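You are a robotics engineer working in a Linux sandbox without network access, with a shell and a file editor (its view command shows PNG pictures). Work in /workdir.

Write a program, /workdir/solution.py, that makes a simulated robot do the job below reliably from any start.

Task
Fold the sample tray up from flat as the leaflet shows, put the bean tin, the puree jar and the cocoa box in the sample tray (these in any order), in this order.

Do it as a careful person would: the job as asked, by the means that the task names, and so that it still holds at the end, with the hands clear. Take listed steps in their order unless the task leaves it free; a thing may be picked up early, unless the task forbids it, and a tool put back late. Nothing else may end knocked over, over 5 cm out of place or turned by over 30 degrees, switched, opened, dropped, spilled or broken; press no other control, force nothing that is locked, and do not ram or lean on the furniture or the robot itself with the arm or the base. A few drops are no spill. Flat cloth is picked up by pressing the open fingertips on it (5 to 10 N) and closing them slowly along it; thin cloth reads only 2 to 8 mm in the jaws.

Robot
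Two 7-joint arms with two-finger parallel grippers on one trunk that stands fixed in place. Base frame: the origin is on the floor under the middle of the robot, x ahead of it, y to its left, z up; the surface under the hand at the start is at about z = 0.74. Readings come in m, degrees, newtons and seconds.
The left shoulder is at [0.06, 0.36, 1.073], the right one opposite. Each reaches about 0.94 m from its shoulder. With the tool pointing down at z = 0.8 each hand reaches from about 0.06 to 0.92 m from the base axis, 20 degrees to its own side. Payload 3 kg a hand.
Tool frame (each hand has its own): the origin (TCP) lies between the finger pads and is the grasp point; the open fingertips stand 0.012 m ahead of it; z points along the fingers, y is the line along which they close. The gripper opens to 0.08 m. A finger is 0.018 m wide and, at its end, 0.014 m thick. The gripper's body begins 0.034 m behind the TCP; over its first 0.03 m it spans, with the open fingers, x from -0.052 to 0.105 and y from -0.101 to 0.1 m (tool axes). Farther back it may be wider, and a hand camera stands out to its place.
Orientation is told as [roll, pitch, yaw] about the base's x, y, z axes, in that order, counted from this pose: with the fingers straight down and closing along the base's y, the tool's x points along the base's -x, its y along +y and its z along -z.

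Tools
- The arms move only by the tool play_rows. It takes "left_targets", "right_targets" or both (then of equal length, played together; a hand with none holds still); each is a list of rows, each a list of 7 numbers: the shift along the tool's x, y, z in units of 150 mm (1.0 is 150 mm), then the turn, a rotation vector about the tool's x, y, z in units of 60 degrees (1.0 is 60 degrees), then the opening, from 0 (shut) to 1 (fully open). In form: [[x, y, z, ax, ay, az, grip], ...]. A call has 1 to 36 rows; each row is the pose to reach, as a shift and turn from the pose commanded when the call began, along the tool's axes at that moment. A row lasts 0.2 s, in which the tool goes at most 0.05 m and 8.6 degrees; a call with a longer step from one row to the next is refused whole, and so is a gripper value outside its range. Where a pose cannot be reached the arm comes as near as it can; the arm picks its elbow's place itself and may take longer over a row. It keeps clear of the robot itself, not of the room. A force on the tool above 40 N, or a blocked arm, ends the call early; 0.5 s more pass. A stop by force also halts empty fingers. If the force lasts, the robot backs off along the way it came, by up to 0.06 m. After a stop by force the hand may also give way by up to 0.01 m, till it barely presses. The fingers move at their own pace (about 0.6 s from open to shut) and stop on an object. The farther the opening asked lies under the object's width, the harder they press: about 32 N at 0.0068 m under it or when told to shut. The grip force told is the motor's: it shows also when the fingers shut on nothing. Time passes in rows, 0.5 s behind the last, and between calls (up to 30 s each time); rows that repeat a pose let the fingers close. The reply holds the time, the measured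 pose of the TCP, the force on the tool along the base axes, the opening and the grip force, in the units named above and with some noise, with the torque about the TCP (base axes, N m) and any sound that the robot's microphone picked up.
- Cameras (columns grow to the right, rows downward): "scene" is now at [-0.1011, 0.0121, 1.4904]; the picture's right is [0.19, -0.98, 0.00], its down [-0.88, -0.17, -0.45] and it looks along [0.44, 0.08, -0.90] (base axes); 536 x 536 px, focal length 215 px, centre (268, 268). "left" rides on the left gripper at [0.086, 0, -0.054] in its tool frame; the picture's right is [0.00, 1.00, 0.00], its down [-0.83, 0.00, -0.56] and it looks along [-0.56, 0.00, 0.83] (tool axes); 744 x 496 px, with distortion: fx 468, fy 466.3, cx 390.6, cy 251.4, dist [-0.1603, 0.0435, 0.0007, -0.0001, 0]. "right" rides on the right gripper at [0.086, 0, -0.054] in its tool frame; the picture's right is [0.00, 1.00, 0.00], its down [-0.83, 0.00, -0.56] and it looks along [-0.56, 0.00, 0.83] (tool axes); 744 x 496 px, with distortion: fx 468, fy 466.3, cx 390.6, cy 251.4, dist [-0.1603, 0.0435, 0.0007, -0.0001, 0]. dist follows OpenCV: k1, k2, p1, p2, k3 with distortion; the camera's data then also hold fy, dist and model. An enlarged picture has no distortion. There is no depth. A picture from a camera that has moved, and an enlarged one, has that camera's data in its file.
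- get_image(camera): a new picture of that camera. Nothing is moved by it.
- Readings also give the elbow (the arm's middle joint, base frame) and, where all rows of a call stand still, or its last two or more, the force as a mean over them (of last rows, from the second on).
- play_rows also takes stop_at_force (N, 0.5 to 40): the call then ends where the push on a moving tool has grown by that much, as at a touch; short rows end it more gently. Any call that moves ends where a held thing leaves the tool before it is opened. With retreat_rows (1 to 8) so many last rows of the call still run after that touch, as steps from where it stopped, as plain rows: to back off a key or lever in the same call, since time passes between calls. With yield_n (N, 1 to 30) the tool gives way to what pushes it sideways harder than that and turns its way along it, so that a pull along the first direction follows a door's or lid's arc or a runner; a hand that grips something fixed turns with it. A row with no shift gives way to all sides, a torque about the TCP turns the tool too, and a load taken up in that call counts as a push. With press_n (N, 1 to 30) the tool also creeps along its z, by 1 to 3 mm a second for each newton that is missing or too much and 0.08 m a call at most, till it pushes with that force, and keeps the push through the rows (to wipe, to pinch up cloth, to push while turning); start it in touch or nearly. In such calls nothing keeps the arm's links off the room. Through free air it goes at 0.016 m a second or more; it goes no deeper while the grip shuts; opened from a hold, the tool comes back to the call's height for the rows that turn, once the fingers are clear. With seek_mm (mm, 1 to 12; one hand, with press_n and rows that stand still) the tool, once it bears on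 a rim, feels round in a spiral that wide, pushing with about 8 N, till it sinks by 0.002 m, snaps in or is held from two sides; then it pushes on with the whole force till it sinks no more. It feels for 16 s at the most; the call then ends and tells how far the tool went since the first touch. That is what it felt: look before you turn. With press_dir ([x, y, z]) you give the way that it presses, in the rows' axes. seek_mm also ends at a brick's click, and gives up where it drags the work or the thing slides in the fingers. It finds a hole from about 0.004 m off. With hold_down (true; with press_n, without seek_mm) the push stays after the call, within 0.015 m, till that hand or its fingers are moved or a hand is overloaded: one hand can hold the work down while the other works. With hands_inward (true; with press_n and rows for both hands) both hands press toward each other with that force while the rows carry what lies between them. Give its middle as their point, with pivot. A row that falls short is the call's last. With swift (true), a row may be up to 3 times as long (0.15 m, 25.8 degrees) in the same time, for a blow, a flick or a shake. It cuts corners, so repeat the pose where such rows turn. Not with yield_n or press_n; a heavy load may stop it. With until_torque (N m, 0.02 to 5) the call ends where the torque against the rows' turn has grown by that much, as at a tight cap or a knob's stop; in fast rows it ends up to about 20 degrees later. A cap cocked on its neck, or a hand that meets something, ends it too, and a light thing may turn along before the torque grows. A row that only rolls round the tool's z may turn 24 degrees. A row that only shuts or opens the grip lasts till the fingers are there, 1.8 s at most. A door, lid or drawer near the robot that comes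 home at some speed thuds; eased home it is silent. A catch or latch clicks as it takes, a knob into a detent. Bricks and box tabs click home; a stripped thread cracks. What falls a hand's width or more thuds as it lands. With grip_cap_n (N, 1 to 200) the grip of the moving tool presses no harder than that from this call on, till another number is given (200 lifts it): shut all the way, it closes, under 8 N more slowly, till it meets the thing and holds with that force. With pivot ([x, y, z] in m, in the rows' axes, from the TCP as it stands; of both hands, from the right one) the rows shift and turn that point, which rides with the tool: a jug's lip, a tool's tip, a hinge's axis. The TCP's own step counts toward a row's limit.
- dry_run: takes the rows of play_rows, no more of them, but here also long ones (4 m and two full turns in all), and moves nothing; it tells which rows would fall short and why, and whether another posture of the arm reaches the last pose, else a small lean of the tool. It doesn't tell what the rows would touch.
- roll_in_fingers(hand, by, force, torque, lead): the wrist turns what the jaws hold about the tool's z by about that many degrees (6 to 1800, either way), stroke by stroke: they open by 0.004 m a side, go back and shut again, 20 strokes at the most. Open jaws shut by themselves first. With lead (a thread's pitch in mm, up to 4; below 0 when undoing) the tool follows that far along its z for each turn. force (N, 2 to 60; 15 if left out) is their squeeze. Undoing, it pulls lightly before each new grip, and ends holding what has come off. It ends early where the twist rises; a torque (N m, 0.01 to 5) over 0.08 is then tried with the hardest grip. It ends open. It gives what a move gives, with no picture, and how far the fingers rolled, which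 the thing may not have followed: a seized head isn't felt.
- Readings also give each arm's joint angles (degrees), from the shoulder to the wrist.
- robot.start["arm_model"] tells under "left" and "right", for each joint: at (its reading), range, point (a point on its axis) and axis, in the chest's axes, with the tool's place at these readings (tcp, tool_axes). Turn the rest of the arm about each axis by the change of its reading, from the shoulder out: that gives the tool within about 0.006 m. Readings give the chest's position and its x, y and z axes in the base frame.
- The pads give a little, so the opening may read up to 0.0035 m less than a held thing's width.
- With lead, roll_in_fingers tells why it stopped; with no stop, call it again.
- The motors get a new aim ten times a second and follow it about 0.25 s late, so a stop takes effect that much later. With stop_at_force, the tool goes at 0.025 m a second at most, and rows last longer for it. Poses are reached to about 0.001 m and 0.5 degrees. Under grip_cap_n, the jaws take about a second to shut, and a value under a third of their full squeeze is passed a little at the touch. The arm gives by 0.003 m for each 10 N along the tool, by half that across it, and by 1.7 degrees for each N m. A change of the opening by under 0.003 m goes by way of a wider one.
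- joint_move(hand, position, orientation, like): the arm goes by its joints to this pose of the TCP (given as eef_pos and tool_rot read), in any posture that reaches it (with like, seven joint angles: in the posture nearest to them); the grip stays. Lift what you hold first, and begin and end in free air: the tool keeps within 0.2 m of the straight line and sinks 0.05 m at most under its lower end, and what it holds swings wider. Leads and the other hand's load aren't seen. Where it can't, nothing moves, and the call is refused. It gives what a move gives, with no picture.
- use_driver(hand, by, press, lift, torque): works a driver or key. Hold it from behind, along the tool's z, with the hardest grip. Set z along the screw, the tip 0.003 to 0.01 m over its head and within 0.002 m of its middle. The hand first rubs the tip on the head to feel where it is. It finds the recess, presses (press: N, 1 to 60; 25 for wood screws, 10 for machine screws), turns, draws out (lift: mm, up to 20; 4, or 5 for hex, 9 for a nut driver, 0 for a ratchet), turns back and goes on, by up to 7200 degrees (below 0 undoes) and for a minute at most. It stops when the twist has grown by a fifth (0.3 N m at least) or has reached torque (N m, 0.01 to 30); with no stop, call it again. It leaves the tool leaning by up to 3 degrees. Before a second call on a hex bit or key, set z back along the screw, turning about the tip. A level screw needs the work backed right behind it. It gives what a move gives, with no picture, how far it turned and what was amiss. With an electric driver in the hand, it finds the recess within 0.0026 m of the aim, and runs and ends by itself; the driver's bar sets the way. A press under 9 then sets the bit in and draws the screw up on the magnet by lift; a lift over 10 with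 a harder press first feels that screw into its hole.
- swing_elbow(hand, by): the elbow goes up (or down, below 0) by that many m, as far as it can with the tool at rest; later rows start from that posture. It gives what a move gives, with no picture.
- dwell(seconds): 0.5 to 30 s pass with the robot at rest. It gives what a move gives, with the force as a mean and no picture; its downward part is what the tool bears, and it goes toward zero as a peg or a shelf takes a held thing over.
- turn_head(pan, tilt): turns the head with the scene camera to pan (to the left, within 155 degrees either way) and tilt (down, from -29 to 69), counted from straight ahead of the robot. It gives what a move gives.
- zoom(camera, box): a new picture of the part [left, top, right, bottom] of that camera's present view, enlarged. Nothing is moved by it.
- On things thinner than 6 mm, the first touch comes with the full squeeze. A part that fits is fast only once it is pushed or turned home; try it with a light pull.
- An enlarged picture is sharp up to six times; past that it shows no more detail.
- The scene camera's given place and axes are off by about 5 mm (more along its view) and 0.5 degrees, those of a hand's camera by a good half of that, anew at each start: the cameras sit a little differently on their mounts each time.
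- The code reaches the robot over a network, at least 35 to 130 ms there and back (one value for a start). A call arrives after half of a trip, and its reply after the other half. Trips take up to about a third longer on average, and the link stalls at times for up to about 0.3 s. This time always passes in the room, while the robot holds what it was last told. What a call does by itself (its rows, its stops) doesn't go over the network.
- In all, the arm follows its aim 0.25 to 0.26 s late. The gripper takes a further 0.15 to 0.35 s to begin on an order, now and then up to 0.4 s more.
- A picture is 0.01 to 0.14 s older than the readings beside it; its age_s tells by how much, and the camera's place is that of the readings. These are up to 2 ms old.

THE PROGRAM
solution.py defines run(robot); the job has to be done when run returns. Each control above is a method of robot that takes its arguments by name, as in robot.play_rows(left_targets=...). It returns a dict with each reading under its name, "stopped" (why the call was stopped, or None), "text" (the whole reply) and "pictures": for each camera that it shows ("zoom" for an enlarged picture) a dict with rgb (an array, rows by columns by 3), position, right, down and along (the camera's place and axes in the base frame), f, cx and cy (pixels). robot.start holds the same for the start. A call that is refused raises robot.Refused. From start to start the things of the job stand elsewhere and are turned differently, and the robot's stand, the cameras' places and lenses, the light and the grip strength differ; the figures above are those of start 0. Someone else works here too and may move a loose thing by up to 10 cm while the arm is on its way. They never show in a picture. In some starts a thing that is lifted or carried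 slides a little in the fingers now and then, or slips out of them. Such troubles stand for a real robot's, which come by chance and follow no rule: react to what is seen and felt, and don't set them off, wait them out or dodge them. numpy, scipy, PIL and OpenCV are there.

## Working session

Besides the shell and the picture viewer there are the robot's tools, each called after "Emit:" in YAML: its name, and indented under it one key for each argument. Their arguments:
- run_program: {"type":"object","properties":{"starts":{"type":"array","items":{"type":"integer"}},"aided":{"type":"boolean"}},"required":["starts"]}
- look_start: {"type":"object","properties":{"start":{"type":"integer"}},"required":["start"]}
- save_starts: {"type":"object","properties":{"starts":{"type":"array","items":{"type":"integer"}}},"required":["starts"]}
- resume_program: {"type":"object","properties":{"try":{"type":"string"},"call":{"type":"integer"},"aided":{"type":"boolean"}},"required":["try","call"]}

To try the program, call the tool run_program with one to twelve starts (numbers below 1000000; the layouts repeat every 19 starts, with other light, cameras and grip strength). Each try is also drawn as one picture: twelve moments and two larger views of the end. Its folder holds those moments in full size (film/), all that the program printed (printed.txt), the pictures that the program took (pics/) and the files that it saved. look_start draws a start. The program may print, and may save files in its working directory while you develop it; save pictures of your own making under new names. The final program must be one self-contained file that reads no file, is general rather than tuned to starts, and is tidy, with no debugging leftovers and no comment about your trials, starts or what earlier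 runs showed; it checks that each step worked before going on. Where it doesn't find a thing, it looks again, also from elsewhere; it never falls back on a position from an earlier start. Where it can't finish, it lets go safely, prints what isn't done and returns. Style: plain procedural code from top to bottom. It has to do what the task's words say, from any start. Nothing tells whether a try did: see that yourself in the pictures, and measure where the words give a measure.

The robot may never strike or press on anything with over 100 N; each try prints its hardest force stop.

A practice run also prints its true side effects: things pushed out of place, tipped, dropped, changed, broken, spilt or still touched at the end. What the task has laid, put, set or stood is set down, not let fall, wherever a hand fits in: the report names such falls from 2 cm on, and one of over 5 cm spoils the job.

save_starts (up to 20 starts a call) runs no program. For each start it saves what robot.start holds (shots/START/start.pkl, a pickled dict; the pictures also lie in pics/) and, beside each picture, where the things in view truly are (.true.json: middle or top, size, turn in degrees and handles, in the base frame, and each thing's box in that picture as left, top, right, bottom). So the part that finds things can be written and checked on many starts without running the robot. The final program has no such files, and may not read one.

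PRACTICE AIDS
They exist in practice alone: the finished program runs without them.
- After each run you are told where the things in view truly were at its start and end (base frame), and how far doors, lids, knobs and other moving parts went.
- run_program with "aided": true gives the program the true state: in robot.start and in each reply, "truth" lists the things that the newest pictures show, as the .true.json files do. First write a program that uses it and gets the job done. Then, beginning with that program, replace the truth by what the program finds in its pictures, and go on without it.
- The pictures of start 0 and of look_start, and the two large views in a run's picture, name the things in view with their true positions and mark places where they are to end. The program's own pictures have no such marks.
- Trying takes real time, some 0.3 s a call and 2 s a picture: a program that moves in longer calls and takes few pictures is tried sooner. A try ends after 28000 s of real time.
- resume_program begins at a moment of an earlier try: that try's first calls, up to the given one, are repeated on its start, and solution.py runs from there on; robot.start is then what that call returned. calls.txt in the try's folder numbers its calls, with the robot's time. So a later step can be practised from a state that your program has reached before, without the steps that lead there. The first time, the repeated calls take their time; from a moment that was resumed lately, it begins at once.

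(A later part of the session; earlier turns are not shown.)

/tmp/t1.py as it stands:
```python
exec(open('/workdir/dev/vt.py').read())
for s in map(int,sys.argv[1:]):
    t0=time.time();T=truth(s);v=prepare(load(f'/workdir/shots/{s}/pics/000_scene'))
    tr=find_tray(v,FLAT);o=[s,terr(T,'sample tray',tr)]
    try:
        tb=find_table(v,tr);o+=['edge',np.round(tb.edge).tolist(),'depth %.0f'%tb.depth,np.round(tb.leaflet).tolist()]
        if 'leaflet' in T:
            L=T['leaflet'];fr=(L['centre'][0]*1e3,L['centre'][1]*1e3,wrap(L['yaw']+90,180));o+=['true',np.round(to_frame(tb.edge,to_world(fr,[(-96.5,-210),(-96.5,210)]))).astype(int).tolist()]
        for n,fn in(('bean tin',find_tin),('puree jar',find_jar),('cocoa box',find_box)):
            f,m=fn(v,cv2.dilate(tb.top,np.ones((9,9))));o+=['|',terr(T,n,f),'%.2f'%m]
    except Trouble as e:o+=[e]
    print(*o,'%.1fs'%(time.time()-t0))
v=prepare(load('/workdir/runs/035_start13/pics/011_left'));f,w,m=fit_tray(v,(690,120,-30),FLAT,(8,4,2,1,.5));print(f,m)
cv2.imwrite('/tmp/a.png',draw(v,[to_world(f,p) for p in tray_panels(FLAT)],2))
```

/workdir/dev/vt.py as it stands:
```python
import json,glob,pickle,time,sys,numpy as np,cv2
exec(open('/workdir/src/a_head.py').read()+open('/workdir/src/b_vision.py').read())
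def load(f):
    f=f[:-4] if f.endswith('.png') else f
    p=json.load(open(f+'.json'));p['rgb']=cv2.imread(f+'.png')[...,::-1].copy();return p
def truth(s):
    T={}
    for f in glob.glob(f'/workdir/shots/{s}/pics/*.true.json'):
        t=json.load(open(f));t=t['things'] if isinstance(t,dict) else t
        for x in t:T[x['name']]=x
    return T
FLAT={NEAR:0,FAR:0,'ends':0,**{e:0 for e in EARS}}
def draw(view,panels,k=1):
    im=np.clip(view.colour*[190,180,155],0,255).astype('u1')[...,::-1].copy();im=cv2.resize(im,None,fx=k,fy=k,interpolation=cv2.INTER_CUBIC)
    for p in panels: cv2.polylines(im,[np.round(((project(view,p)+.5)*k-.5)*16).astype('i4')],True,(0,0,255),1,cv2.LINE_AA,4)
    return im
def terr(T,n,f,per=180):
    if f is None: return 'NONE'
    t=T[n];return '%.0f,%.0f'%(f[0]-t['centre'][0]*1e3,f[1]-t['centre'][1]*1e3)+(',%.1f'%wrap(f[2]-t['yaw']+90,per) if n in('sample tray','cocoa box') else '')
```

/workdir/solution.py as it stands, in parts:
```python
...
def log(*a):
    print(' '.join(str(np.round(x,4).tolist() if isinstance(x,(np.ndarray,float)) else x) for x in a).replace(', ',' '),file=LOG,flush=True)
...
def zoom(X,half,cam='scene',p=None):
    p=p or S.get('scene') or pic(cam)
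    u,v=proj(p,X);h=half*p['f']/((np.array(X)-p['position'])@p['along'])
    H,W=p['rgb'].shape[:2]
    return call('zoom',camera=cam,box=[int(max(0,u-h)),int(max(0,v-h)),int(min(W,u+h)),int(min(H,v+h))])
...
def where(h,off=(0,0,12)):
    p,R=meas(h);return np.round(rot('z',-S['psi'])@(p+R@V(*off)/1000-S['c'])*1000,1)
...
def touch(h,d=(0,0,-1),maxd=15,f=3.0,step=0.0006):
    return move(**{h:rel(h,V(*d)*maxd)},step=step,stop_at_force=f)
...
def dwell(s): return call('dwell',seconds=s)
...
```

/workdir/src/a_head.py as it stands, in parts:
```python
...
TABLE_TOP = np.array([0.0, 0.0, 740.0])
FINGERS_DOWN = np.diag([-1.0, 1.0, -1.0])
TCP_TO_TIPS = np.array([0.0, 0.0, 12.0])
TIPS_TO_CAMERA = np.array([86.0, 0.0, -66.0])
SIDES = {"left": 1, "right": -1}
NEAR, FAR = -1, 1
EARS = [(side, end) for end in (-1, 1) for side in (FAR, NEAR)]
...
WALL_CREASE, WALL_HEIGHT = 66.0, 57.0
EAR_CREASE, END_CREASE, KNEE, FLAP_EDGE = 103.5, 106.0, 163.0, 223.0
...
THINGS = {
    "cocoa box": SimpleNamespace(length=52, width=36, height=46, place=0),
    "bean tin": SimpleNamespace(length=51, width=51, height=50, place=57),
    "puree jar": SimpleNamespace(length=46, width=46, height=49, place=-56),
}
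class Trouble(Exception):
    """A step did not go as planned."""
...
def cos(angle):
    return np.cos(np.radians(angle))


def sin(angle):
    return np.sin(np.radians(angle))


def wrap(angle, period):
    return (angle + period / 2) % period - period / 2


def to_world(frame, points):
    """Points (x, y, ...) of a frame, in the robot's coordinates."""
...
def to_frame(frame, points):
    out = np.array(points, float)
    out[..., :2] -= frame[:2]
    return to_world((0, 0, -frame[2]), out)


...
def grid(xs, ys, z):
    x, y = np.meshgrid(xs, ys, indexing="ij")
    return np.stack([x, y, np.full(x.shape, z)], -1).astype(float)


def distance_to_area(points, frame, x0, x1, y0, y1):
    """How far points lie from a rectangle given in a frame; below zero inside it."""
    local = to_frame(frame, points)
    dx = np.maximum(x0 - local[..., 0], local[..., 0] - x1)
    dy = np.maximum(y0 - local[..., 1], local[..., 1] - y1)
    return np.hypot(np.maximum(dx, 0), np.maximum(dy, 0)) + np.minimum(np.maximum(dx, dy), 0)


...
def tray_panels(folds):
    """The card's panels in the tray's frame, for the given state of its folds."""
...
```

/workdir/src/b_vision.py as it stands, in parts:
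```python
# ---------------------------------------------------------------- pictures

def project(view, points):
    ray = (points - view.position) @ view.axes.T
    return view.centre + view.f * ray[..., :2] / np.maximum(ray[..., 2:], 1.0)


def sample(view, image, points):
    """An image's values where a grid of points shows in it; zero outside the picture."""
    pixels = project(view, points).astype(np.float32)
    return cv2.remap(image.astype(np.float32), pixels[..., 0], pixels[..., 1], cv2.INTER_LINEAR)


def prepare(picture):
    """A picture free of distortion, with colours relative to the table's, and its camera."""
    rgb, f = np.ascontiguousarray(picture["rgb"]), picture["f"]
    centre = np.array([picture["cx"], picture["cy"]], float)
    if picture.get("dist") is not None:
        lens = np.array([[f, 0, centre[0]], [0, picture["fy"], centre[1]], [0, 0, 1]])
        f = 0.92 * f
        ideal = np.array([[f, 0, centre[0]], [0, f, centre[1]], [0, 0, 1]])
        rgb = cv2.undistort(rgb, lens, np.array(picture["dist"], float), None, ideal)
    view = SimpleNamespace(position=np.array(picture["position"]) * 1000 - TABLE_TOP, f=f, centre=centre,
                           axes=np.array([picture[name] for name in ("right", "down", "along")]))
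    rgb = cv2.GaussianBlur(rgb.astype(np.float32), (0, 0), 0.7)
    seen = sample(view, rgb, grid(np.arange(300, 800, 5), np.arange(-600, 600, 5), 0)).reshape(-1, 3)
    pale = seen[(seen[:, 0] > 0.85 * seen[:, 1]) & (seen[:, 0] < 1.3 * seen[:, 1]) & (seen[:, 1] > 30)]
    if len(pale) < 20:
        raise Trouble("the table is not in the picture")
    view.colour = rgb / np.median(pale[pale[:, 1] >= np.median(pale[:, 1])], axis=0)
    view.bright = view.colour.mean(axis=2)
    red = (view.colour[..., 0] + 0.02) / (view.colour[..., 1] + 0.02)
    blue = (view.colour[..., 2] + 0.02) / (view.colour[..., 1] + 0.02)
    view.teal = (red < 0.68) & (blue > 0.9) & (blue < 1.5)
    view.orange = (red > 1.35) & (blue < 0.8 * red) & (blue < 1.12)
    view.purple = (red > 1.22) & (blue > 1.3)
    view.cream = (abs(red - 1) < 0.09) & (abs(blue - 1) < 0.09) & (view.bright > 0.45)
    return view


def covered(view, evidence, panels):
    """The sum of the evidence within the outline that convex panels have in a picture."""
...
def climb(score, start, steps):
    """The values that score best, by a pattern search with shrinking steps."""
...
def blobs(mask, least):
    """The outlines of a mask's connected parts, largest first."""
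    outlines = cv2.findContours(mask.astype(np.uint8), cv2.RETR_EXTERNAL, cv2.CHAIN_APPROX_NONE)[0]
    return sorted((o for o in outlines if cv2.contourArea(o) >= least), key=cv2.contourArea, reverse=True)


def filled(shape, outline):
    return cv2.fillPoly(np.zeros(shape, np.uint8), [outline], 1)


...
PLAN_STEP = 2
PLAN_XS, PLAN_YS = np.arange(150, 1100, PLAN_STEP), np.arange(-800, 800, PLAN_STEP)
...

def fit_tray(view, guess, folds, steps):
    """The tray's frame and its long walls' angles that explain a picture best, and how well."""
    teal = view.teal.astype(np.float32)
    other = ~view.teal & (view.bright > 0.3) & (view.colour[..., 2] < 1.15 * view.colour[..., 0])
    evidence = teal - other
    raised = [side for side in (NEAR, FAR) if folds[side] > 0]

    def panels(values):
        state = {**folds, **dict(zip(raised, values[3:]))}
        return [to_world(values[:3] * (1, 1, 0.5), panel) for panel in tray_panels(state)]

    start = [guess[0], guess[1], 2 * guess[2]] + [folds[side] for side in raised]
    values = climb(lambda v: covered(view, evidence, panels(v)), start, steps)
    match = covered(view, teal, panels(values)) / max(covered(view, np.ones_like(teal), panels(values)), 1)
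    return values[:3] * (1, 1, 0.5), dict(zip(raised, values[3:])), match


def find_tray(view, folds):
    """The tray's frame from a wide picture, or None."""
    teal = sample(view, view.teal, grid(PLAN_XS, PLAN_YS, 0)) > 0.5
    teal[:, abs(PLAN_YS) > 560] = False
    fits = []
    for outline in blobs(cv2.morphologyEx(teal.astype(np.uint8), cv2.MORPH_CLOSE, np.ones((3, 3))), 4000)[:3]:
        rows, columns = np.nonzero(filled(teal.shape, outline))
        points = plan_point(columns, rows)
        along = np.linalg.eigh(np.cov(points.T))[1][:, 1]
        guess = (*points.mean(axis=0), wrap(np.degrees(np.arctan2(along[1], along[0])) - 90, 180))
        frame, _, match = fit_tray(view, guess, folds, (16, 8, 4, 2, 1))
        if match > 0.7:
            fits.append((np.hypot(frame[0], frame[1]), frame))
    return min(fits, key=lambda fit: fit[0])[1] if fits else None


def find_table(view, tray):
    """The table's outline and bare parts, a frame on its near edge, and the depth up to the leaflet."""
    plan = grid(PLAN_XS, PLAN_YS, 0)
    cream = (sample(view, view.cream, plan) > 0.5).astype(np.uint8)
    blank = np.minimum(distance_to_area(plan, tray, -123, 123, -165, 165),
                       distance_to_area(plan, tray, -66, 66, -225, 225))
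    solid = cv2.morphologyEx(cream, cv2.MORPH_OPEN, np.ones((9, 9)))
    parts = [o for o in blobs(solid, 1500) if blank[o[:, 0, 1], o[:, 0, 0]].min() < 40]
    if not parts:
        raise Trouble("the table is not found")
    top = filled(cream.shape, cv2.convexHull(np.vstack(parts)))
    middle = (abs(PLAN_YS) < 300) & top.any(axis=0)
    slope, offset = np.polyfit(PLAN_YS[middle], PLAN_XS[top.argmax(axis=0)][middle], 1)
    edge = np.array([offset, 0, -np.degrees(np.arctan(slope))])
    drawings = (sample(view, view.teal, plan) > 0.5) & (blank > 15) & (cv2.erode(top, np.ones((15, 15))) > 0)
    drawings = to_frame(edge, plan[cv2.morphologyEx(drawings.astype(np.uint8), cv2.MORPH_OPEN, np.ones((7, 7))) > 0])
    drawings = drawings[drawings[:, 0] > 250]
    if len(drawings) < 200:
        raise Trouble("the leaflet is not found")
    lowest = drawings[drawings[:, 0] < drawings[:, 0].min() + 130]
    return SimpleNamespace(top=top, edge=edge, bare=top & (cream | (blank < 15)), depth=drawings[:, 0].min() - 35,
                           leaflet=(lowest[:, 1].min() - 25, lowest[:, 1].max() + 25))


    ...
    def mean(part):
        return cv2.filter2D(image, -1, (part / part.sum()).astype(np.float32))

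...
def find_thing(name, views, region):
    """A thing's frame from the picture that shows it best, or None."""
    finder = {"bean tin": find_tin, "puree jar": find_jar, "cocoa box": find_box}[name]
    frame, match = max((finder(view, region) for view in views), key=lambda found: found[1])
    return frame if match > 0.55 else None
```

View /tmp/a.png

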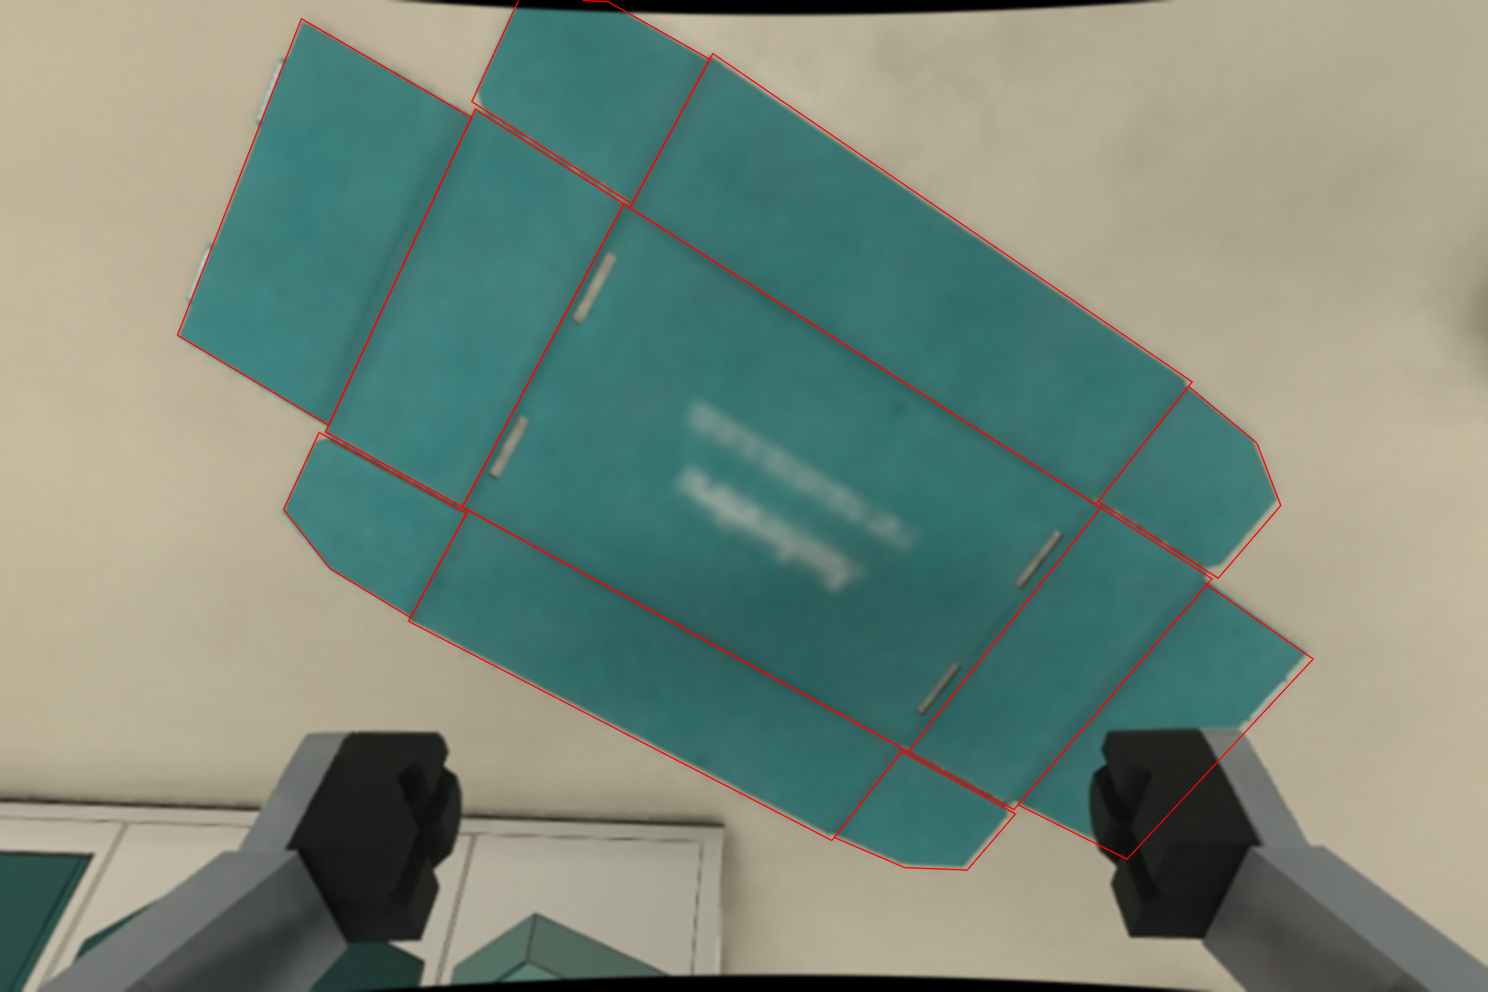

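```bash
cd /workdir; python3 - <<'E'
s=open('src/b_vision.py').read()
s=s.replace('''    parts = [o for o in blobs(solid, 1500) if blank[o[:, 0, 1], o[:, 0, 0]].min() < 40]
''','''    parts = [o for o in blobs(solid, 1500) if blank[filled(cream.shape, o) > 0].min() < 40]
''')
s=s.replace('drawings[:, 0].min() - 35','drawings[:, 0].min() - 58')
s=s.replace('''centre = np.array([picture["cx"], picture["cy"]], float)''','''centre = np.array([picture["cx"], picture["cy"]]) - 0.5''')
a=s.index('def fit_tray');b=s.index('def find_tray')
s=s[:a]+'''def fit_tray(view, guess, folds, steps, loose=()):
    """The tray's frame that explains a picture best, with the angles of its loose walls, and how well."""
    teal = view.teal.astype(np.float32)
    evidence = teal - (~view.teal & (view.bright > 0.3) & (view.colour[..., 2] < 1.15 * view.colour[..., 0]))

    def state(values):
        return values[:3] * (1, 1, 0.5), {**folds, **dict(zip(loose, np.clip(values[3:], 0, 100)))}

    def total(image, values):
        frame, angles = state(values)
        return covered(view, image, [to_world(frame, panel) for panel in tray_panels(angles)])

    values = np.array([guess[0], guess[1], 2 * guess[2]] + [folds[side] for side in loose], float)
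    for _ in range(2 if loose else 1):
        for index in range(3, len(values)):
            values = max((np.where(np.arange(len(values)) == index, angle, values) for angle in range(0, 91, 10)),
                         key=lambda trial: total(evidence, trial))
        values = climb(lambda trial: total(evidence, trial), values, steps)
    return (*state(values), total(teal, values) / max(total(np.ones_like(teal), values), 1))


'''+s[b:]
open('src/b_vision.py','w').write(s)
E
cat > src/c_motion.py <<'E'
# ---------------------------------------------------------------- moving the hands

TRAVEL_HEIGHT = 130


def orientation(yaw, tilt):
    return Rotation.from_euler("yz", [tilt, yaw], degrees=True).as_matrix() @ FINGERS_DOWN


def pose_in(frame, x, y, z, yaw, grip, tilt=0):
    return np.array([*to_world(frame, (x, y, z)), frame[2] + yaw, tilt, grip])


def measured(bot, hand):
    """Where a hand's fingertips are, and its axes."""
    axes = Rotation.from_euler("xyz", bot.reading[hand + "_tool_rot"], degrees=True).as_matrix() @ FINGERS_DOWN
    return np.array(bot.reading[hand + "_eef_pos"]) * 1000 - TABLE_TOP + axes @ TCP_TO_TIPS, axes


def force(bot, hand):
    """The force on a hand, along the tray's axes."""
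    return to_world((0, 0, -bot.tray[2]), bot.reading[hand + "_force"])


def finger_gap(bot, hand):
    return bot.reading[hand + "_finger_gap"] * 1000


def take_measured_pose(bot, hand):
    """After a stop the robot counts its rows from where the hand is."""
    tips, axes = measured(bot, hand)
    yaw = np.degrees(np.arctan2(-axes[1, 0], -axes[0, 0]))
    aim = bot.aim[hand]
    bot.aim[hand] = np.array([*tips, aim[3] + wrap(yaw - aim[3], 360), np.degrees(np.arcsin(axes[2, 0])), aim[5]])
    bot.origin[hand] = (tips - axes @ TCP_TO_TIPS, axes)


def shifted(bot, hand, dx=0.0, dy=0.0, dz=0.0, grip=None):
    """A hand's present aim, shifted along the tray's axes."""
    pose = bot.aim[hand].copy()
    pose[:3] += to_world((0, 0, bot.tray[2]), (dx, dy, dz))
    pose[5] = pose[5] if grip is None else grip
    return pose


def note(bot, reply):
    bot.reading = reply
    bot.clicks += sum(line.count("click") for line in reply["text"].splitlines() if line.startswith("heard"))


def play(bot, paths, step=40.0, rest=1, **options):
    """Move hands together along lists of poses, by `step` a row at most. True if a light touch ended it."""
    rows = {hand: [bot.aim[hand]] for hand in paths}
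    for poses in zip(*paths.values()):
        changes = {hand: pose - rows[hand][-1] for hand, pose in zip(paths, poses)}
        count = int(np.ceil(max(max(np.linalg.norm(c[:3]) / step, np.hypot(c[3], c[4]) / 7.5, 1.0)
                                for c in changes.values()) - 1e-6))
        for hand, pose in zip(paths, poses):
            rows[hand] += [pose - changes[hand] * (1, 1, 1, 1, 1, 0) * k / count for k in reversed(range(count))]
    rows = {hand: poses[1:] + poses[-1:] * rest for hand, poses in rows.items()}
    for first in range(0, len(next(iter(rows.values()))), 36):
        targets, origins = {}, {}
        for hand in paths:
            start, start_axes = bot.origin[hand]
            targets[hand + "_targets"] = []
            for pose in rows[hand][first:first + 36]:
                axes = orientation(pose[3], pose[4])
                origins[hand] = (pose[:3] - axes @ TCP_TO_TIPS, axes)
                shift = start_axes.T @ (origins[hand][0] - start) / 150
                turn = np.degrees(Rotation.from_matrix(start_axes.T @ axes).as_rotvec()) / 60
                targets[hand + "_targets"].append([*shift.tolist(), *turn.tolist(), float(pose[5])])
        note(bot, bot.robot.play_rows(**targets, **options))
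        for hand in paths:
            bot.aim[hand], bot.origin[hand] = rows[hand][first:first + 36][-1], origins[hand]
        stopped, short = bot.reading["stopped"], "out of reach" in bot.reading["text"]
        if stopped or short:
            for hand in paths:
                take_measured_pose(bot, hand)
            if stopped and "stop_at_force" in options and "its limit" not in stopped:
                return True
            raise Trouble(stopped or "a pose is out of reach")
    return False


def travel(bot, goals):
    """Bring hands to poses by way of a height that clears the tray and the things."""
    paths = {}
    for hand, goal in goals.items():
        up, over = bot.aim[hand].copy(), goal.copy()
        up[2], over[2] = max(up[2], TRAVEL_HEIGHT), max(over[2], TRAVEL_HEIGHT)
        paths[hand] = [up, over, goal]
    play(bot, paths, rest=2)
    for hand in goals:
        if np.linalg.norm(measured(bot, hand)[0] - bot.aim[hand][:3]) > 3:
            take_measured_pose(bot, hand)
            play(bot, {hand: [goals[hand]]})


def park(bot):
    """Both hands high and to the sides, out of the head camera's way."""
    goals = {hand: np.array([300, side * 480, 320, 0, 0, 1.0]) for hand, side in SIDES.items()}
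    goals = {hand: goal for hand, goal in goals.items() if np.linalg.norm(goal - bot.aim[hand]) > 10}
    if goals:
        travel(bot, goals)


def touch_down(bot, hand, step=0.6):
    """Lower a hand from a few mm above the table until its fingertips touch."""
    for _ in range(3):
        try:
            if play(bot, {hand: [shifted(bot, hand, dz=-bot.aim[hand][2] - 8)]}, step, 0, stop_at_force=3):
                if measured(bot, hand)[0][2] < 4:
                    return
            else:
                break
        except Trouble:
            play(bot, {hand: [shifted(bot, hand, dz=3)]}, rest=4)
    raise Trouble("the fingertips did not find the table")


def hold_down(bot, hand, newtons):
    """Pin the card to the table with the fingertips, until this hand moves again."""
    touch_down(bot, hand, 1.0)
    rows = [[0.0] * 6 + [float(bot.aim[hand][5])]] * 8
    note(bot, bot.robot.play_rows(**{hand + "_targets": rows}, press_n=newtons, hold_down=True))
    take_measured_pose(bot, hand)
    if bot.reading["stopped"] or force(bot, hand)[2] < 0.4 * newtons:
        raise Trouble("the card is not held down")


def look(bot, camera):
    return prepare(bot.robot.get_image(camera=camera)["pictures"][camera])


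E
cat > src/d_job.py <<'E'
# ---------------------------------------------------------------- looking over the table

def survey(bot):
    """Find the tray, the table and the things with the head camera, from other angles if need be."""
    park(bot)
    for pan, tilt in ((0, 50), (15, 58), (-15, 58)):
        if (pan, tilt) != bot.head:
            note(bot, bot.robot.turn_head(pan=pan, tilt=tilt))
            bot.head = (pan, tilt)
        wide = look(bot, "scene")
        tray = find_tray(wide, bot.folds)
        if tray is None:
            continue
        bot.tray = tray
        bot.table = bot.table or find_table(wide, tray)
        views = []
        for y in (400, 0, -400):
            middle = project(wide, to_world(bot.table.edge, (230, y, 0)))
            box = np.clip([*(middle - 85), *(middle + 85)], 0, min(wide.teal.shape) - 1).astype(int)
            views.append(prepare(bot.robot.zoom(camera="scene", box=box.tolist())["pictures"]["zoom"]))
        bot.things = {name: find_thing(name, views, bot.table.top) for name in THINGS if name not in bot.packed}
        if all(frame is not None for frame in bot.things.values()):
            return
    if tray is None:
        raise Trouble("the tray is not found")
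    bot.things = {name: frame for name, frame in bot.things.items() if frame is not None}


def inspect(bot):
    """Measure the tray's place and its long walls' angles from above, with the left hand's camera."""
    for attempt in range(3):
        park_other = np.array([300, -480, 320, 0, 0, 1.0])
        pose = pose_in(bot.tray, -50, 15, 310, 0, 1, tilt=25)
        pose[:3] -= orientation(pose[3], pose[4]) @ TIPS_TO_CAMERA
        travel(bot, {"left": pose, "right": park_other})
        view = look(bot, "left")
        loose = (NEAR, FAR) if bot.folds["ends"] == 0 else ()
        tray, folds, match = fit_tray(view, bot.tray, bot.folds, (16, 8, 4, 2, 1, 0.5), loose)
        if match < 0.8:
            survey(bot)
            continue
        moved = np.linalg.norm(tray[:2] - bot.tray[:2])
        bot.tray, bot.folds = tray, folds
        if moved < 40:
            return view
    raise Trouble("the tray is not recognised from above")


# ---------------------------------------------------------------- moving the things

GRASP_HEIGHT = 20


def hand_for(frame):
    return "left" if frame[1] > 0 else "right"


def grasp_yaw(bot, name):
    """The hand's yaw that leaves the fingers and the palm the most room."""
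    frame, thing = bot.things[name], THINGS[name]
    yaws = np.arange(-90, 91, 15) if thing.length == thing.width else wrap(frame[2] + np.array([0, 90]), 180)

    def room(yaw):
        hand = (frame[0], frame[1], yaw)
        body = to_world(hand, [(24, 100), (24, -100), (-24, 100), (-24, -100), (65, 0), (-105, 30), (-105, -30)])
        gaps = [35, distance_to_area(body, bot.table.edge, bot.table.depth + 15, 2000, *bot.table.leaflet).min()]
        gaps += [distance_to_area(other[:2], hand, -9, 9, -54, 54) - 30
                 for other_name, other in bot.things.items() if other_name != name]
        if bot.folds[NEAR] > 20:
            fingers = to_world(hand, [(0, 47), (0, -47)])
            gaps.append(abs(distance_to_area(fingers, bot.tray, -68, 68, -105, 105)).min() - 12)
        return min(gaps) - 0.02 * abs(yaw)

    return max(yaws, key=room)


def grasp(bot, name, hand):
    """Close a hand on a thing, after a last look at it from just above."""
    for _ in range(3):
        frame, yaw = bot.things[name], grasp_yaw(bot, name)
        travel(bot, {hand: np.array([frame[0], frame[1], 160, yaw, 0, 1])})
        near = np.linalg.norm(grid(PLAN_XS, PLAN_YS, 0)[..., :2] - frame[:2], axis=2) < 160
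        seen = find_thing(name, [look(bot, hand)], near & (bot.table.top > 0))
        if seen is None:
            raise Trouble(f"the {name} is not below the hand")
        bot.things[name] = seen
        if np.linalg.norm(seen[:2] - frame[:2]) < 25:
            break
    thing = THINGS[name]
    if thing.length != thing.width:
        yaw += wrap(seen[2] - yaw, 90)
    play(bot, {hand: [np.array([seen[0], seen[1], 75, yaw, 0, 1])]})
    if play(bot, {hand: [shifted(bot, hand, dz=GRASP_HEIGHT - 75)]}, 5, stop_at_force=6):
        raise Trouble(f"the fingers met something beside the {name}")
    play(bot, {hand: [shifted(bot, hand, grip=0)]}, rest=7, grip_cap_n=25)
    if not thing.width - 8 < finger_gap(bot, hand) < thing.length + 4:
        play(bot, {hand: [shifted(bot, hand, grip=1)]}, rest=4)
        raise Trouble(f"the {name} is not in the fingers")


def set_down(bot, hand):
    """Lower what a hand holds until it stands, and open the fingers a little."""
    touched = False
    if bot.aim[hand][2] > GRASP_HEIGHT + 16:
        touched = play(bot, {hand: [shifted(bot, hand, dz=GRASP_HEIGHT + 15 - bot.aim[hand][2])]}, 4, 0, stop_at_force=5)
    if not touched:
        play(bot, {hand: [shifted(bot, hand, dz=GRASP_HEIGHT - 3 - bot.aim[hand][2])]}, 1.2, stop_at_force=3.5)
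    if bot.aim[hand][2] > GRASP_HEIGHT + 28:
        raise Trouble("something is in the way below the hand")
    play(bot, {hand: [shifted(bot, hand, grip=min((finger_gap(bot, hand) + 18) / 80, 1))]}, rest=5)
    play(bot, {hand: [shifted(bot, hand, dz=45)]}, 15, 0)


def carry(bot, hand, goal, lift):
    """Carry what a hand holds to a frame and set it down; if that fails, take it back."""
    start, width = bot.aim[hand].copy(), finger_gap(bot, hand)

    def bring(x, y, yaw):
        up = shifted(bot, hand, dz=GRASP_HEIGHT + lift - bot.aim[hand][2])
        play(bot, {hand: [up, np.array([x, y, up[2], yaw, 0, 0])]}, 22, 2)
        if finger_gap(bot, hand) < width - 10:
            raise Trouble("the thing has slipped from the fingers")
        set_down(bot, hand)

    try:
        bring(*goal)
    except Trouble:
        if bot.aim[hand][5] == 0 and finger_gap(bot, hand) > width - 10:
            bring(start[0], start[1], start[3])
        raise


def work_room(points, frames):
    """How far points are from where the blank and the hands will be, as the blank passes through frames."""
    gaps = []
    for a, b in zip(frames, frames[1:]):
        gaps += [distance_to_area(points, a + (b - a) * t, -123, 123, -225, 225) for t in np.linspace(0, 1, 9)]
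        gaps.append(distance_to_area(points, b, -250, 250, -89, -41))
    gaps.append(distance_to_area(points, frames[-1], -24, 24, -385, 385))
    return np.min(gaps, axis=0)


def put_aside(bot, name, frames):
    """Stand a thing on the nearest bare spot that the folding leaves alone."""
    hand = hand_for(bot.things[name])
    others = [frame[:2] for other, frame in bot.things.items() if other != name]
    spots = grid(PLAN_XS, PLAN_YS, 0)[::5, ::5, :2]
    free = cv2.distanceTransform(bot.table.bare.astype(np.uint8), cv2.DIST_L2, 3)[::5, ::5] * PLAN_STEP > 40
    free &= (work_room(spots, frames) > 68) & (to_frame(bot.table.edge, spots)[..., 0] < bot.table.depth - 70)
    free &= (to_frame(bot.table.edge, spots)[..., 0] > 60) & (spots[..., 1] * SIDES[hand] > 100)
    free &= np.linalg.norm(spots - (60, 360 * SIDES[hand]), axis=2) < 720
    for other in others:
        free &= np.linalg.norm(spots - other, axis=2) > 100
    if not free.any():
        raise Trouble(f"there is no room to stand the {name} aside")
    spot = min(spots[free], key=lambda point: np.linalg.norm(point - bot.things[name][:2]))
    grasp(bot, name, hand)
    way = np.linspace(bot.aim[hand][:2], spot, 30)
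    clear = all(np.linalg.norm(way - other, axis=1).min() > 75 for other in others)
    clear &= bot.folds[NEAR] < 20 or distance_to_area(way, bot.tray, -90, 90, -165, 165).min() > 45
    carry(bot, hand, (*spot, bot.aim[hand][3]), 10 if clear else 80)


def make_room(bot, spots=()):
    """Look over the table and stand aside whatever the blank or the hands would run into."""
    for _ in range(8):
        survey(bot)
        frames = [bot.tray, *(spots or [bot.tray])]
        room = {name: work_room(frame[:2], frames) for name, frame in bot.things.items()}
        name = min(room, key=room.get, default=None)
        if name is None or room[name] > 45:
            return
        try:
            put_aside(bot, name, frames)
        except Trouble as trouble:
            print(f"Standing the {name} aside: {trouble}.")
    raise Trouble("the things could not be cleared from the work area")


# ---------------------------------------------------------------- folding

def folding_spots(table):
    """Where the blank should lie for each long wall: the finger needs table under it, the palm room."""
    near = min(max(165, table.depth - 290), 200)
    far = min(near, max(table.depth - 270, 95))
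    return [np.array([*to_world(table.edge, (depth, 0)), table.edge[2]]) for depth in (near, far)]


def slide(bot, goal):
    """Slide the blank over the table under the fingertips of both hands."""
    start = bot.tray
    travel(bot, {hand: pose_in(start, 0, side * 112, 7, 0, 1) for hand, side in SIDES.items()})
    for hand in SIDES:
        touch_down(bot, hand, 1.0)
    play(bot, {hand: [shifted(bot, hand, dz=-5.5)] for hand in SIDES}, 0.6, 2)
    frames = [start + (goal - start) * t for t in np.linspace(0, 1.05, 12)[1:]]
    play(bot, {hand: [pose_in(frame, *to_frame(start, bot.aim[hand][:3]), 0, 1) for frame in frames]
               for hand in SIDES}, 1.3)
    play(bot, {hand: [shifted(bot, hand, dz=30)] for hand in SIDES}, 10, 0)


def bring_blank(bot, spots):
    """Bring the blank to the first of the spots, with the way to all of them cleared."""
    for _ in range(6):
        make_room(bot, spots)
        dx, dy, turn = abs(bot.tray - spots[0])
        if dx < 12 and dy < 30 and turn < 4:
            return
        try:
            slide(bot, spots[0])
        except Trouble as trouble:
            print(f"Sliding the blank: {trouble}.")
    raise Trouble("the blank could not be slid to a free spot")


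def finger_back(bot, hand, inward, reach):
    """In the tray's frame, the lower edge of the finger's back that lies `reach` from the middle, inward."""
    tips, axes = measured(bot, hand)
    lead = np.sign(axes[:, 1] @ to_world((0, 0, bot.tray[2]), inward))
    return to_frame(bot.tray, tips + lead * reach * axes[:, 1])


def meet_edge(bot, inwards, reach, ground, step, push):
    """Creep along the table until the fingers' backs bear on the card's edge. True if they do."""
    for _ in range(36):
        moves = {}
        for hand, inward in inwards.items():
            height = finger_back(bot, hand, inward, reach)[2] - ground[hand]
            dx, dy, _ = np.array(inward) * step * (height < 1)
            moves[hand] = [shifted(bot, hand, dx, dy, 0.3 * (force(bot, hand)[2] > 1.5) - 0.4 * (height > 0.6))]
        play(bot, moves, rest=2)
        low = all(finger_back(bot, hand, inward, reach)[2] < ground[hand] + 0.8 for hand, inward in inwards.items())
        felt = np.mean([-force(bot, hand) @ inward - 0.8 * max(force(bot, hand)[2], 0)
                        for hand, inward in inwards.items()])
        if low and felt > push:
            return True
    return False


def lifting_path(bot, hand, inward, radii, angles):
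    """From a panel's edge up round its crease, on a shrinking radius that takes the finger under the panel."""
    path = []
    for angle in angles:
        radius = np.interp(angle, [0, 15, 45, 60, 75, 90], radii)
        dx, dy, _ = np.array(inward) * (radii[0] - radius * cos(angle))
        path.append(shifted(bot, hand, dx, dy, radius * sin(angle)))
    return path


def crease_long_wall(bot, side, peak):
    """While the left hand pins the base, the right lifts a long wall and bends it well past upright."""
    inward, edge = (-side, 0, 0), WALL_CREASE + WALL_HEIGHT

    def finger(x, z):
        return pose_in(bot.tray, side * (x + 14), -65, z, 90, 0)

    def arc(start, stop):
        return [finger(67 + 45 * cos(angle), 1 + 45 * sin(angle)) for angle in np.linspace(start, stop, 12)]

    holder = pose_in(bot.tray, 0, 100, 7, 0, 1)
    if bot.folds[side] < 30:
        travel(bot, {"left": holder, "right": finger(edge + 11, 6)})
        touch_down(bot, "right")
        ground = finger_back(bot, "right", inward, 14)[2]
        play(bot, {"right": [shifted(bot, "right", dz=1.5)]}, rest=3)
        hold_down(bot, "left", 22)
        spare = abs(finger_back(bot, "right", inward, 14)[0]) - edge - 4
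        play(bot, {"right": [shifted(bot, "right", dx=-side * spare)]}, 2, 0)
        if not meet_edge(bot, {"right": inward}, 14, {"right": ground}, 0.6, 3):
            raise Trouble("the finger did not meet the wall's edge")
        error = finger_back(bot, "right", inward, 14)[0] - side * (WALL_CREASE + WALL_HEIGHT * cos(bot.folds[side]))
        bot.tray = np.array([*to_world(bot.tray, (np.clip(error, -5, 5), 0)), bot.tray[2]])
        angles = [*np.arange(1, 10, 1.5), *np.arange(11, 84, 3)]
        play(bot, {"right": lifting_path(bot, "right", inward, [57, 55, 53.5, 51, 47, 45], angles)}, rest=2)
    else:
        travel(bot, {"left": holder, "right": finger(edge + 11, 15)})
        hold_down(bot, "left", 22)
        play(bot, {"right": arc(20, 85)}, 6, 0)
    play(bot, {"right": arc(90, peak)}, rest=0)
    note(bot, bot.robot.dwell(seconds=12))
    play(bot, {"right": arc(peak, 65)}, rest=0)


def raise_long_wall(bot, side, spots):
    peak = 148
    for attempt in range(7):
        if bot.folds[side] < 76:
            bring_blank(bot, spots)
        inspect(bot)
        if bot.folds[side] > 76:
            return
        if attempt and bot.folds[side] > 55:
            peak = min(peak + 85 - bot.folds[side], 160)
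        try:
            crease_long_wall(bot, side, peak)
        except Trouble as trouble:
            print(f"Raising a long wall: {trouble}.")
        inspect(bot)
        if bot.folds[side] > 76:
            return
    raise Trouble("a long wall does not stay up")


def crease_ear(bot, hand, side, end, peak):
    """Push an ear round its crease with the shut fingers, well past square."""
    def finger(angle, z=36):
        x = WALL_CREASE + 0.5 - 40 * sin(angle) + cos(angle) + 14 * np.clip(5 * cos(angle), -1, 1)
        y = EAR_CREASE + 40 * cos(angle) + sin(angle) + 9 * np.clip(5 * sin(angle), -1, 1)
        return pose_in(bot.tray, side * x, end * y, z, -90 * end, 0)

    travel(bot, {hand: finger(-28)})
    play(bot, {hand: [finger(angle) for angle in np.linspace(-20, peak, 34)]}, 8, 0)
    note(bot, bot.robot.dwell(seconds=12))
    play(bot, {hand: [finger(angle) for angle in np.linspace(peak, 70, 10)] + [finger(70, 85)]}, rest=0)


def fold_ears(bot):
    """One hand pins the flap at its end while the other folds the two ears at its own."""
    make_room(bot)
    for worker, holder in (("right", "left"), ("left", "right")):
        end = SIDES[worker]
        inspect(bot)
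        travel(bot, {holder: pose_in(bot.tray, 0, -end * 187, 7, 90 * end, 1),
                     worker: pose_in(bot.tray, 0, end * 150, TRAVEL_HEIGHT, -90 * end, 0)})
        hold_down(bot, holder, 15)
        for side in (FAR, NEAR):
            crease_ear(bot, worker, side, end, 149)
            bot.folds[side, end] = 87


def both_ends(bot, path, reach=0):
    """Mirrored paths of (y, z, grip) for both hands; y is that of a point `reach` inward of the middle."""
    return {hand: [pose_in(bot.tray, 0, end * (y + reach), z, 0, grip) for y, z, grip in path]
            for hand, end in SIDES.items()}


def lift_flaps(bot):
    """Lift both end flaps by their edges at once, so that the two pushes cancel."""
    inwards = {hand: (0, -end, 0) for hand, end in SIDES.items()}
    travel(bot, {hand: path[0] for hand, path in both_ends(bot, [(FLAP_EDGE + 9, 6, 1)], 54).items()})
    ground = {}
    for hand, inward in inwards.items():
        touch_down(bot, hand)
        ground[hand] = finger_back(bot, hand, inward, 54)[2]
        play(bot, {hand: [shifted(bot, hand, dz=0.4)]}, rest=0)
    spare = {hand: abs(finger_back(bot, hand, inward, 54)[1]) - FLAP_EDGE - 1.5 for hand, inward in inwards.items()}
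    play(bot, {hand: [shifted(bot, hand, dy=-end * spare[hand])] for hand, end in SIDES.items()}, 0.6, 0)
    if not meet_edge(bot, inwards, 54, ground, 0.3, 2):
        raise Trouble("the fingers did not meet the flaps' edges")
    middle = np.mean([finger_back(bot, hand, inward, 54)[1] for hand, inward in inwards.items()])
    bot.tray = np.array([*to_world(bot.tray, (0, middle)), bot.tray[2]])
    angles = [*np.arange(1, 10, 1.5), *np.arange(12, 76, 3)]
    play(bot, {hand: lifting_path(bot, hand, inward, [60, 58.3, 56, 54, 50, 48], angles)
               for hand, inward in inwards.items()}, rest=2)
    for hand, end in SIDES.items():
        view = look(bot, hand)
        below = to_world(bot.tray, grid(np.arange(-40, 41, 5), end * np.arange(185, 210, 3), 1.5))
        if sample(view, view.teal, below).mean() > 0.4:
            raise Trouble("a flap has slipped off the finger")


def roll_flaps(bot):
    """Raise the outer walls, and roll the inner walls over the ears and down between the fingers."""
    play(bot, both_ends(bot, [(161, 62, 1), (140, 76, 1), (110, 80, 1), (85, 78, 1)], 54), 5, 0)
    play(bot, both_ends(bot, [(65, 72, 1), (52, 63, 1), (50, 35, 1)], 54), 4, 0)
    closing = zip((30, 26, 23, 20, 19, 18, 18, 18), (0.9, 0.8, 0.68, 0.55, 0.42, 0.3, 0.22, 0.15))
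    play(bot, both_ends(bot, [(104, z, grip) for z, grip in closing]), rest=3)


def press_tabs(bot):
    """Pinch the end walls lightly and press their tops down with the palms until all four tabs click."""
    bot.clicks = 0
    for inset in (0.0, 0.8, -0.5):
        play(bot, both_ends(bot, [(103.7, 17, 0.15)]), rest=3)
        play(bot, both_ends(bot, [(103.7, 16, 0)]), rest=8, grip_cap_n=5)
        depth = {hand: 13.0 for hand in SIDES}
        for count in range(14):
            y = max(103.5 - 0.25 * count, 103) - inset
            play(bot, {hand: [pose_in(bot.tray, 0, end * y, depth[hand], 0, 0)] for hand, end in SIDES.items()}, 0.5, 2)
            if bot.clicks >= 4:
                return True
            for hand in SIDES:
                depth[hand] -= np.clip((26 - force(bot, hand)[2]) / 8, -1, 1.6)
    return False


def close_ends(bot):
    for _ in range(6):
        make_room(bot)
        inspect(bot)
        try:
            lift_flaps(bot)
        except Trouble as trouble:
            print(f"Lifting the end flaps: {trouble}.")
            continue
        roll_flaps(bot)
        locked = press_tabs(bot)
        play(bot, {hand: [shifted(bot, hand, grip=0.5 if locked else 1)] for hand in SIDES}, rest=4)
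        play(bot, {hand: [shifted(bot, hand, dz=75)] for hand in SIDES}, 10, 0)
        if not locked:
            raise Trouble("the tabs did not click")
        bot.folds["ends"] = 90
        return
    raise Trouble("the end flaps could not be lifted")


# ---------------------------------------------------------------- packing

def pack(bot, name):
    """Stand a thing at its place in the tray and see that it is there."""
    thing = THINGS[name]
    for _ in range(5):
        survey(bot)
        inspect(bot)
        park(bot)
        if name not in bot.things:
            raise Trouble(f"the {name} is not found")
        hand = hand_for(bot.things[name])
        try:
            grasp(bot, name, hand)
            yaw = -90 * SIDES[hand] if finger_gap(bot, hand) > 40 or thing.length == thing.width else 0
            carry(bot, hand, (*to_world(bot.tray, (0, thing.place)), bot.tray[2] + yaw), 80)
        except Trouble as trouble:
            print(f"Packing the {name}: {trouble}.")
        view = inspect(bot)
        inside = distance_to_area(grid(PLAN_XS, PLAN_YS, 0), bot.tray, -60, 60, -100, 100) < 0
        if find_thing(name, [view], inside) is not None:
            bot.packed.append(name)
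            return
    raise Trouble(f"the {name} could not be put in the tray")


def run(robot):
    bot = SimpleNamespace(robot=robot, reading=robot.start, aim={}, origin={}, clicks=0, head=None,
                          table=None, tray=np.zeros(3), things={}, packed=[],
                          folds={NEAR: 0, FAR: 0, "ends": 0, **{ear: 0 for ear in EARS}})
    for hand in SIDES:
        bot.aim[hand] = np.array([0, 0, 0, 0, 0, 1.0])
        take_measured_pose(bot, hand)
    try:
        survey(bot)
        spots = folding_spots(bot.table)
        raise_long_wall(bot, NEAR, spots)
        raise_long_wall(bot, FAR, spots[1:])
        fold_ears(bot)
        close_ends(bot)
        for name in THINGS:
            pack(bot, name)
    except (Trouble, robot.Refused) as trouble:
        print(f"Stopped: {trouble}.")
    park(bot)
E
cat > dev/wrap.py <<'E'


# ---- dev wrapper
import sys as _sys, pickle as _pk, traceback as _tb, time as _time
_LOG=open('log.txt','w');_S={'n':0,'T':{},'bot':None}
def _log(*a): print(' '.join(str(np.round(x,1).tolist() if isinstance(x,(np.ndarray,float)) else x) for x in a).replace(', ',' '),file=_LOG,flush=True)
class _Proxy:
    def __init__(s,r): s._r=r;s.start=r.start;s.Refused=r.Refused
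    def __getattr__(s,name):
        def f(**k):
            fr=_sys._getframe(1);st=[]
            while fr and fr.f_code.co_name!='run':
                if 'bot' in fr.f_locals:_S['bot']=fr.f_locals['bot']
                st.append(fr.f_code.co_name);fr=fr.f_back
            b=_S['bot'];r=getattr(s._r,name)(**k);_S['n']+=1;m=[f"#{_S['n']}",'<'.join([x for x in st if x not in('play','look','w')][:2])]
            t=r.get('truth')
            if t:
                for x in (t['things'] if isinstance(t,dict) else t):_S['T'][x['name']]=x
            if name in('play_rows','dwell'):
                o=SimpleNamespace(reading=r,tray=b.tray)
                for h in SIDES:
                    if h+'_targets' in k or name=='dwell':m+=[h[0],to_frame(b.tray,measured(o,h)[0]),'F',force(o,h),'g%.1f'%finger_gap(o,h)]
                m+=[l.replace('the force on the tool','F')[:200] for l in r['text'].split('\n') if not l.startswith(('t:','left_','right_','chest','head','left joints','right joints','stops so far'))]
                m.append('t%.0f'%r['t'])
            else:m+=[name,k.get('camera','')]
            _log(*m);return r
        return f
def _true():
    T=_S['T']
    if 'sample tray' not in T:return ''
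    t=T['sample tray'];sh=lambda n:''.join(w[0] for w in n.split()[2:])
    return 'TRUE '+str([round(t['centre'][0]*1e3),round(t['centre'][1]*1e3),t['yaw']%180-90])+' '+' '.join(f"{sh(n)}={t['now']:.0f}" for n,t in sorted(T.items()) if abs(t.get('now',0))>1.5)
def _after(name,fn):
    g=globals()[name]
    def w(*a,**k):
        try:r=g(*a,**k)
        except Exception as e:_log('RAISE',name,e);raise
        fn(r,*a);return r
    globals()[name]=w
def _err(n,f):
    t=_S['T'].get(n)
    return n.split()[1]+' '+('NONE' if f is None else str(np.round(f).astype(int).tolist())+('' if not t else ' e%.0f,%.0f'%(f[0]-t['centre'][0]*1e3,f[1]-t['centre'][1]*1e3)+(',%.0f'%wrap(f[2]-t['yaw']+90,180) if n=='cocoa box' else '')+(' TILT%.0f'%t['tilt'] if t['tilt']>3 else '')))
def _save(b): _pk.dump({k:v for k,v in vars(b).items() if k not in('robot','reading','table')}|{'table':b.table and {k:(np.packbits(v>0) if k in('top','bare') else v) for k,v in vars(b.table).items()}},open(f"state{_S['n']}.pkl",'wb'))
_after('survey',lambda r,b:(_log('SURVEY',_S['n'],b.tray,*[_err(n,f) for n,f in b.things.items()],'edge',b.table.edge,float(b.table.depth))))
_after('inspect',lambda r,b,*a:(_log('INSPECT',_S['n'],b.tray,[round(float(v)) for v in b.folds.values()],_true()),_save(b)))
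_after('grasp',lambda r,b,n,h,*a:_log('GRASP',_S['n'],_err(n,b.things[n]),h,'yaw',float(b.aim[h][3]),'gap',finger_gap(b,h)))
for _n in('slide','crease_long_wall','lift_flaps','press_tabs','carry'):_after(_n,lambda r,*a,_n=_n:_log('DONE',_n,_S['n'],r))
_run=run
def run(robot):
    try:
        (globals().get('main') or _run)(_Proxy(robot))
    except Exception:_log('CRASH',_tb.format_exc())
    _log('END',_S['n'],'cpu',_time.process_time())
def _resume(robot,st):
    b=SimpleNamespace(**st);b.robot=robot;b.reading=robot.start if 'left_eef_pos' in robot.start else None
    t=dict(b.table)
    for k in('top','bare'):t[k]=np.unpackbits(t[k])[:len(PLAN_XS)*len(PLAN_YS)].reshape(len(PLAN_XS),-1)
    b.table=SimpleNamespace(**t);_S['bot']=b
    return b
E
cat > dev/b.sh <<'E'
#!/bin/bash
# b.sh [final | extra.py [state.pkl]]
cd /workdir; cat src/a_head.py src/b_vision.py src/c_motion.py src/d_job.py > solution.py
if [ "$1" != final ]; then cat dev/wrap.py >> solution.py
 if [ -n "$2" ]; then python3 -c "
import sys,base64,zlib;print('import base64,zlib;STATE=_pk.loads(zlib.decompress(base64.b64decode(%r)))'%base64.b64encode(zlib.compress(open(sys.argv[1],'rb').read())))" $2 >> solution.py; fi
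 if [ -n "$1" ]; then cat $1 >> solution.py; fi; fi
python3 -m py_compile solution.py
E
cat > dev/l.sh <<'E'
#!/bin/bash
# l.sh nruns : summary of the last runs
cd /workdir; for r in $(ls -d runs/* | tail -${1:-1}); do echo "== $r"; grep -E "${G:-^[A-Z]|its limit|heard|reach|blocked|left the|Error|line }" $r/log.txt | cut -c1-${C:-200}; done
E
chmod +x dev/*.sh; dev/b.sh; python3 /tmp/t1.py 0 1 3 7 10 11 13 15 2>&1 | cut -c1-200
```

```text
0 4,-1,-0.6 edge [244.0, 0.0, 1.0] depth 442 [-205.0, 265.0] | 8,2 1.20 | 4,-5 0.69 | -2,-1,0.0 0.64 0.6s
1 2,12,0.3 edge [250.0, 0.0, 0.0] depth 416 [-275.0, 197.0] true [[431, -249], [467, 170]] | 8,17 1.34 | 0,11 0.64 | -7,16,-2.0 0.61 0.6s
3 2,-5,0.7 edge [248.0, 0.0, 0.0] depth 428 [-244.0, 224.0] true [[441, -206], [466, 213]] | 0,-5 1.12 | 2,-4 0.63 | -12,-3,-26.0 0.04 0.5s
7 -5,-1,0.5 edge [242.0, 0.0, 1.0] depth 383 [-163.0, 196.0] true [[402, -143], [399, 277]] | -7,2 0.85 | 3,-3 0.45 | -4,-3,-4.0 0.59 0.5s
10 -2,9,0.5 edge [249.0, 0.0, 0.0] depth 445 [-138.0, 318.0] true [[476, -138], [441, 281]] | -2,7 0.97 | 2,11 0.57 | -5,14,12.5 0.91 0.5s
11 5,13,1.0 edge [199.0, 0.0, 1.0] depth 427 [-366.0, 105.0] | 6,16 1.20 | 7,12 0.64 | 3,15,-4.0 0.58 0.5s
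13 2,7,0.1 edge [396.0, 0.0, 0.0] depth 426 [-305.0, -9.0] | 4,10 0.95 | 4,4 0.55 | 3,2,-9.0 0.58 0.4s
15 5,-8,-0.2 edge [448.0, 0.0, -0.0] depth 453 [-305.0, 57.0] | 6,-1 1.08 | 5,-13 0.59 | -1,-12,-3.0 0.65 0.5s
[694.  113.5 -32. ] 0.9385729292714386
```

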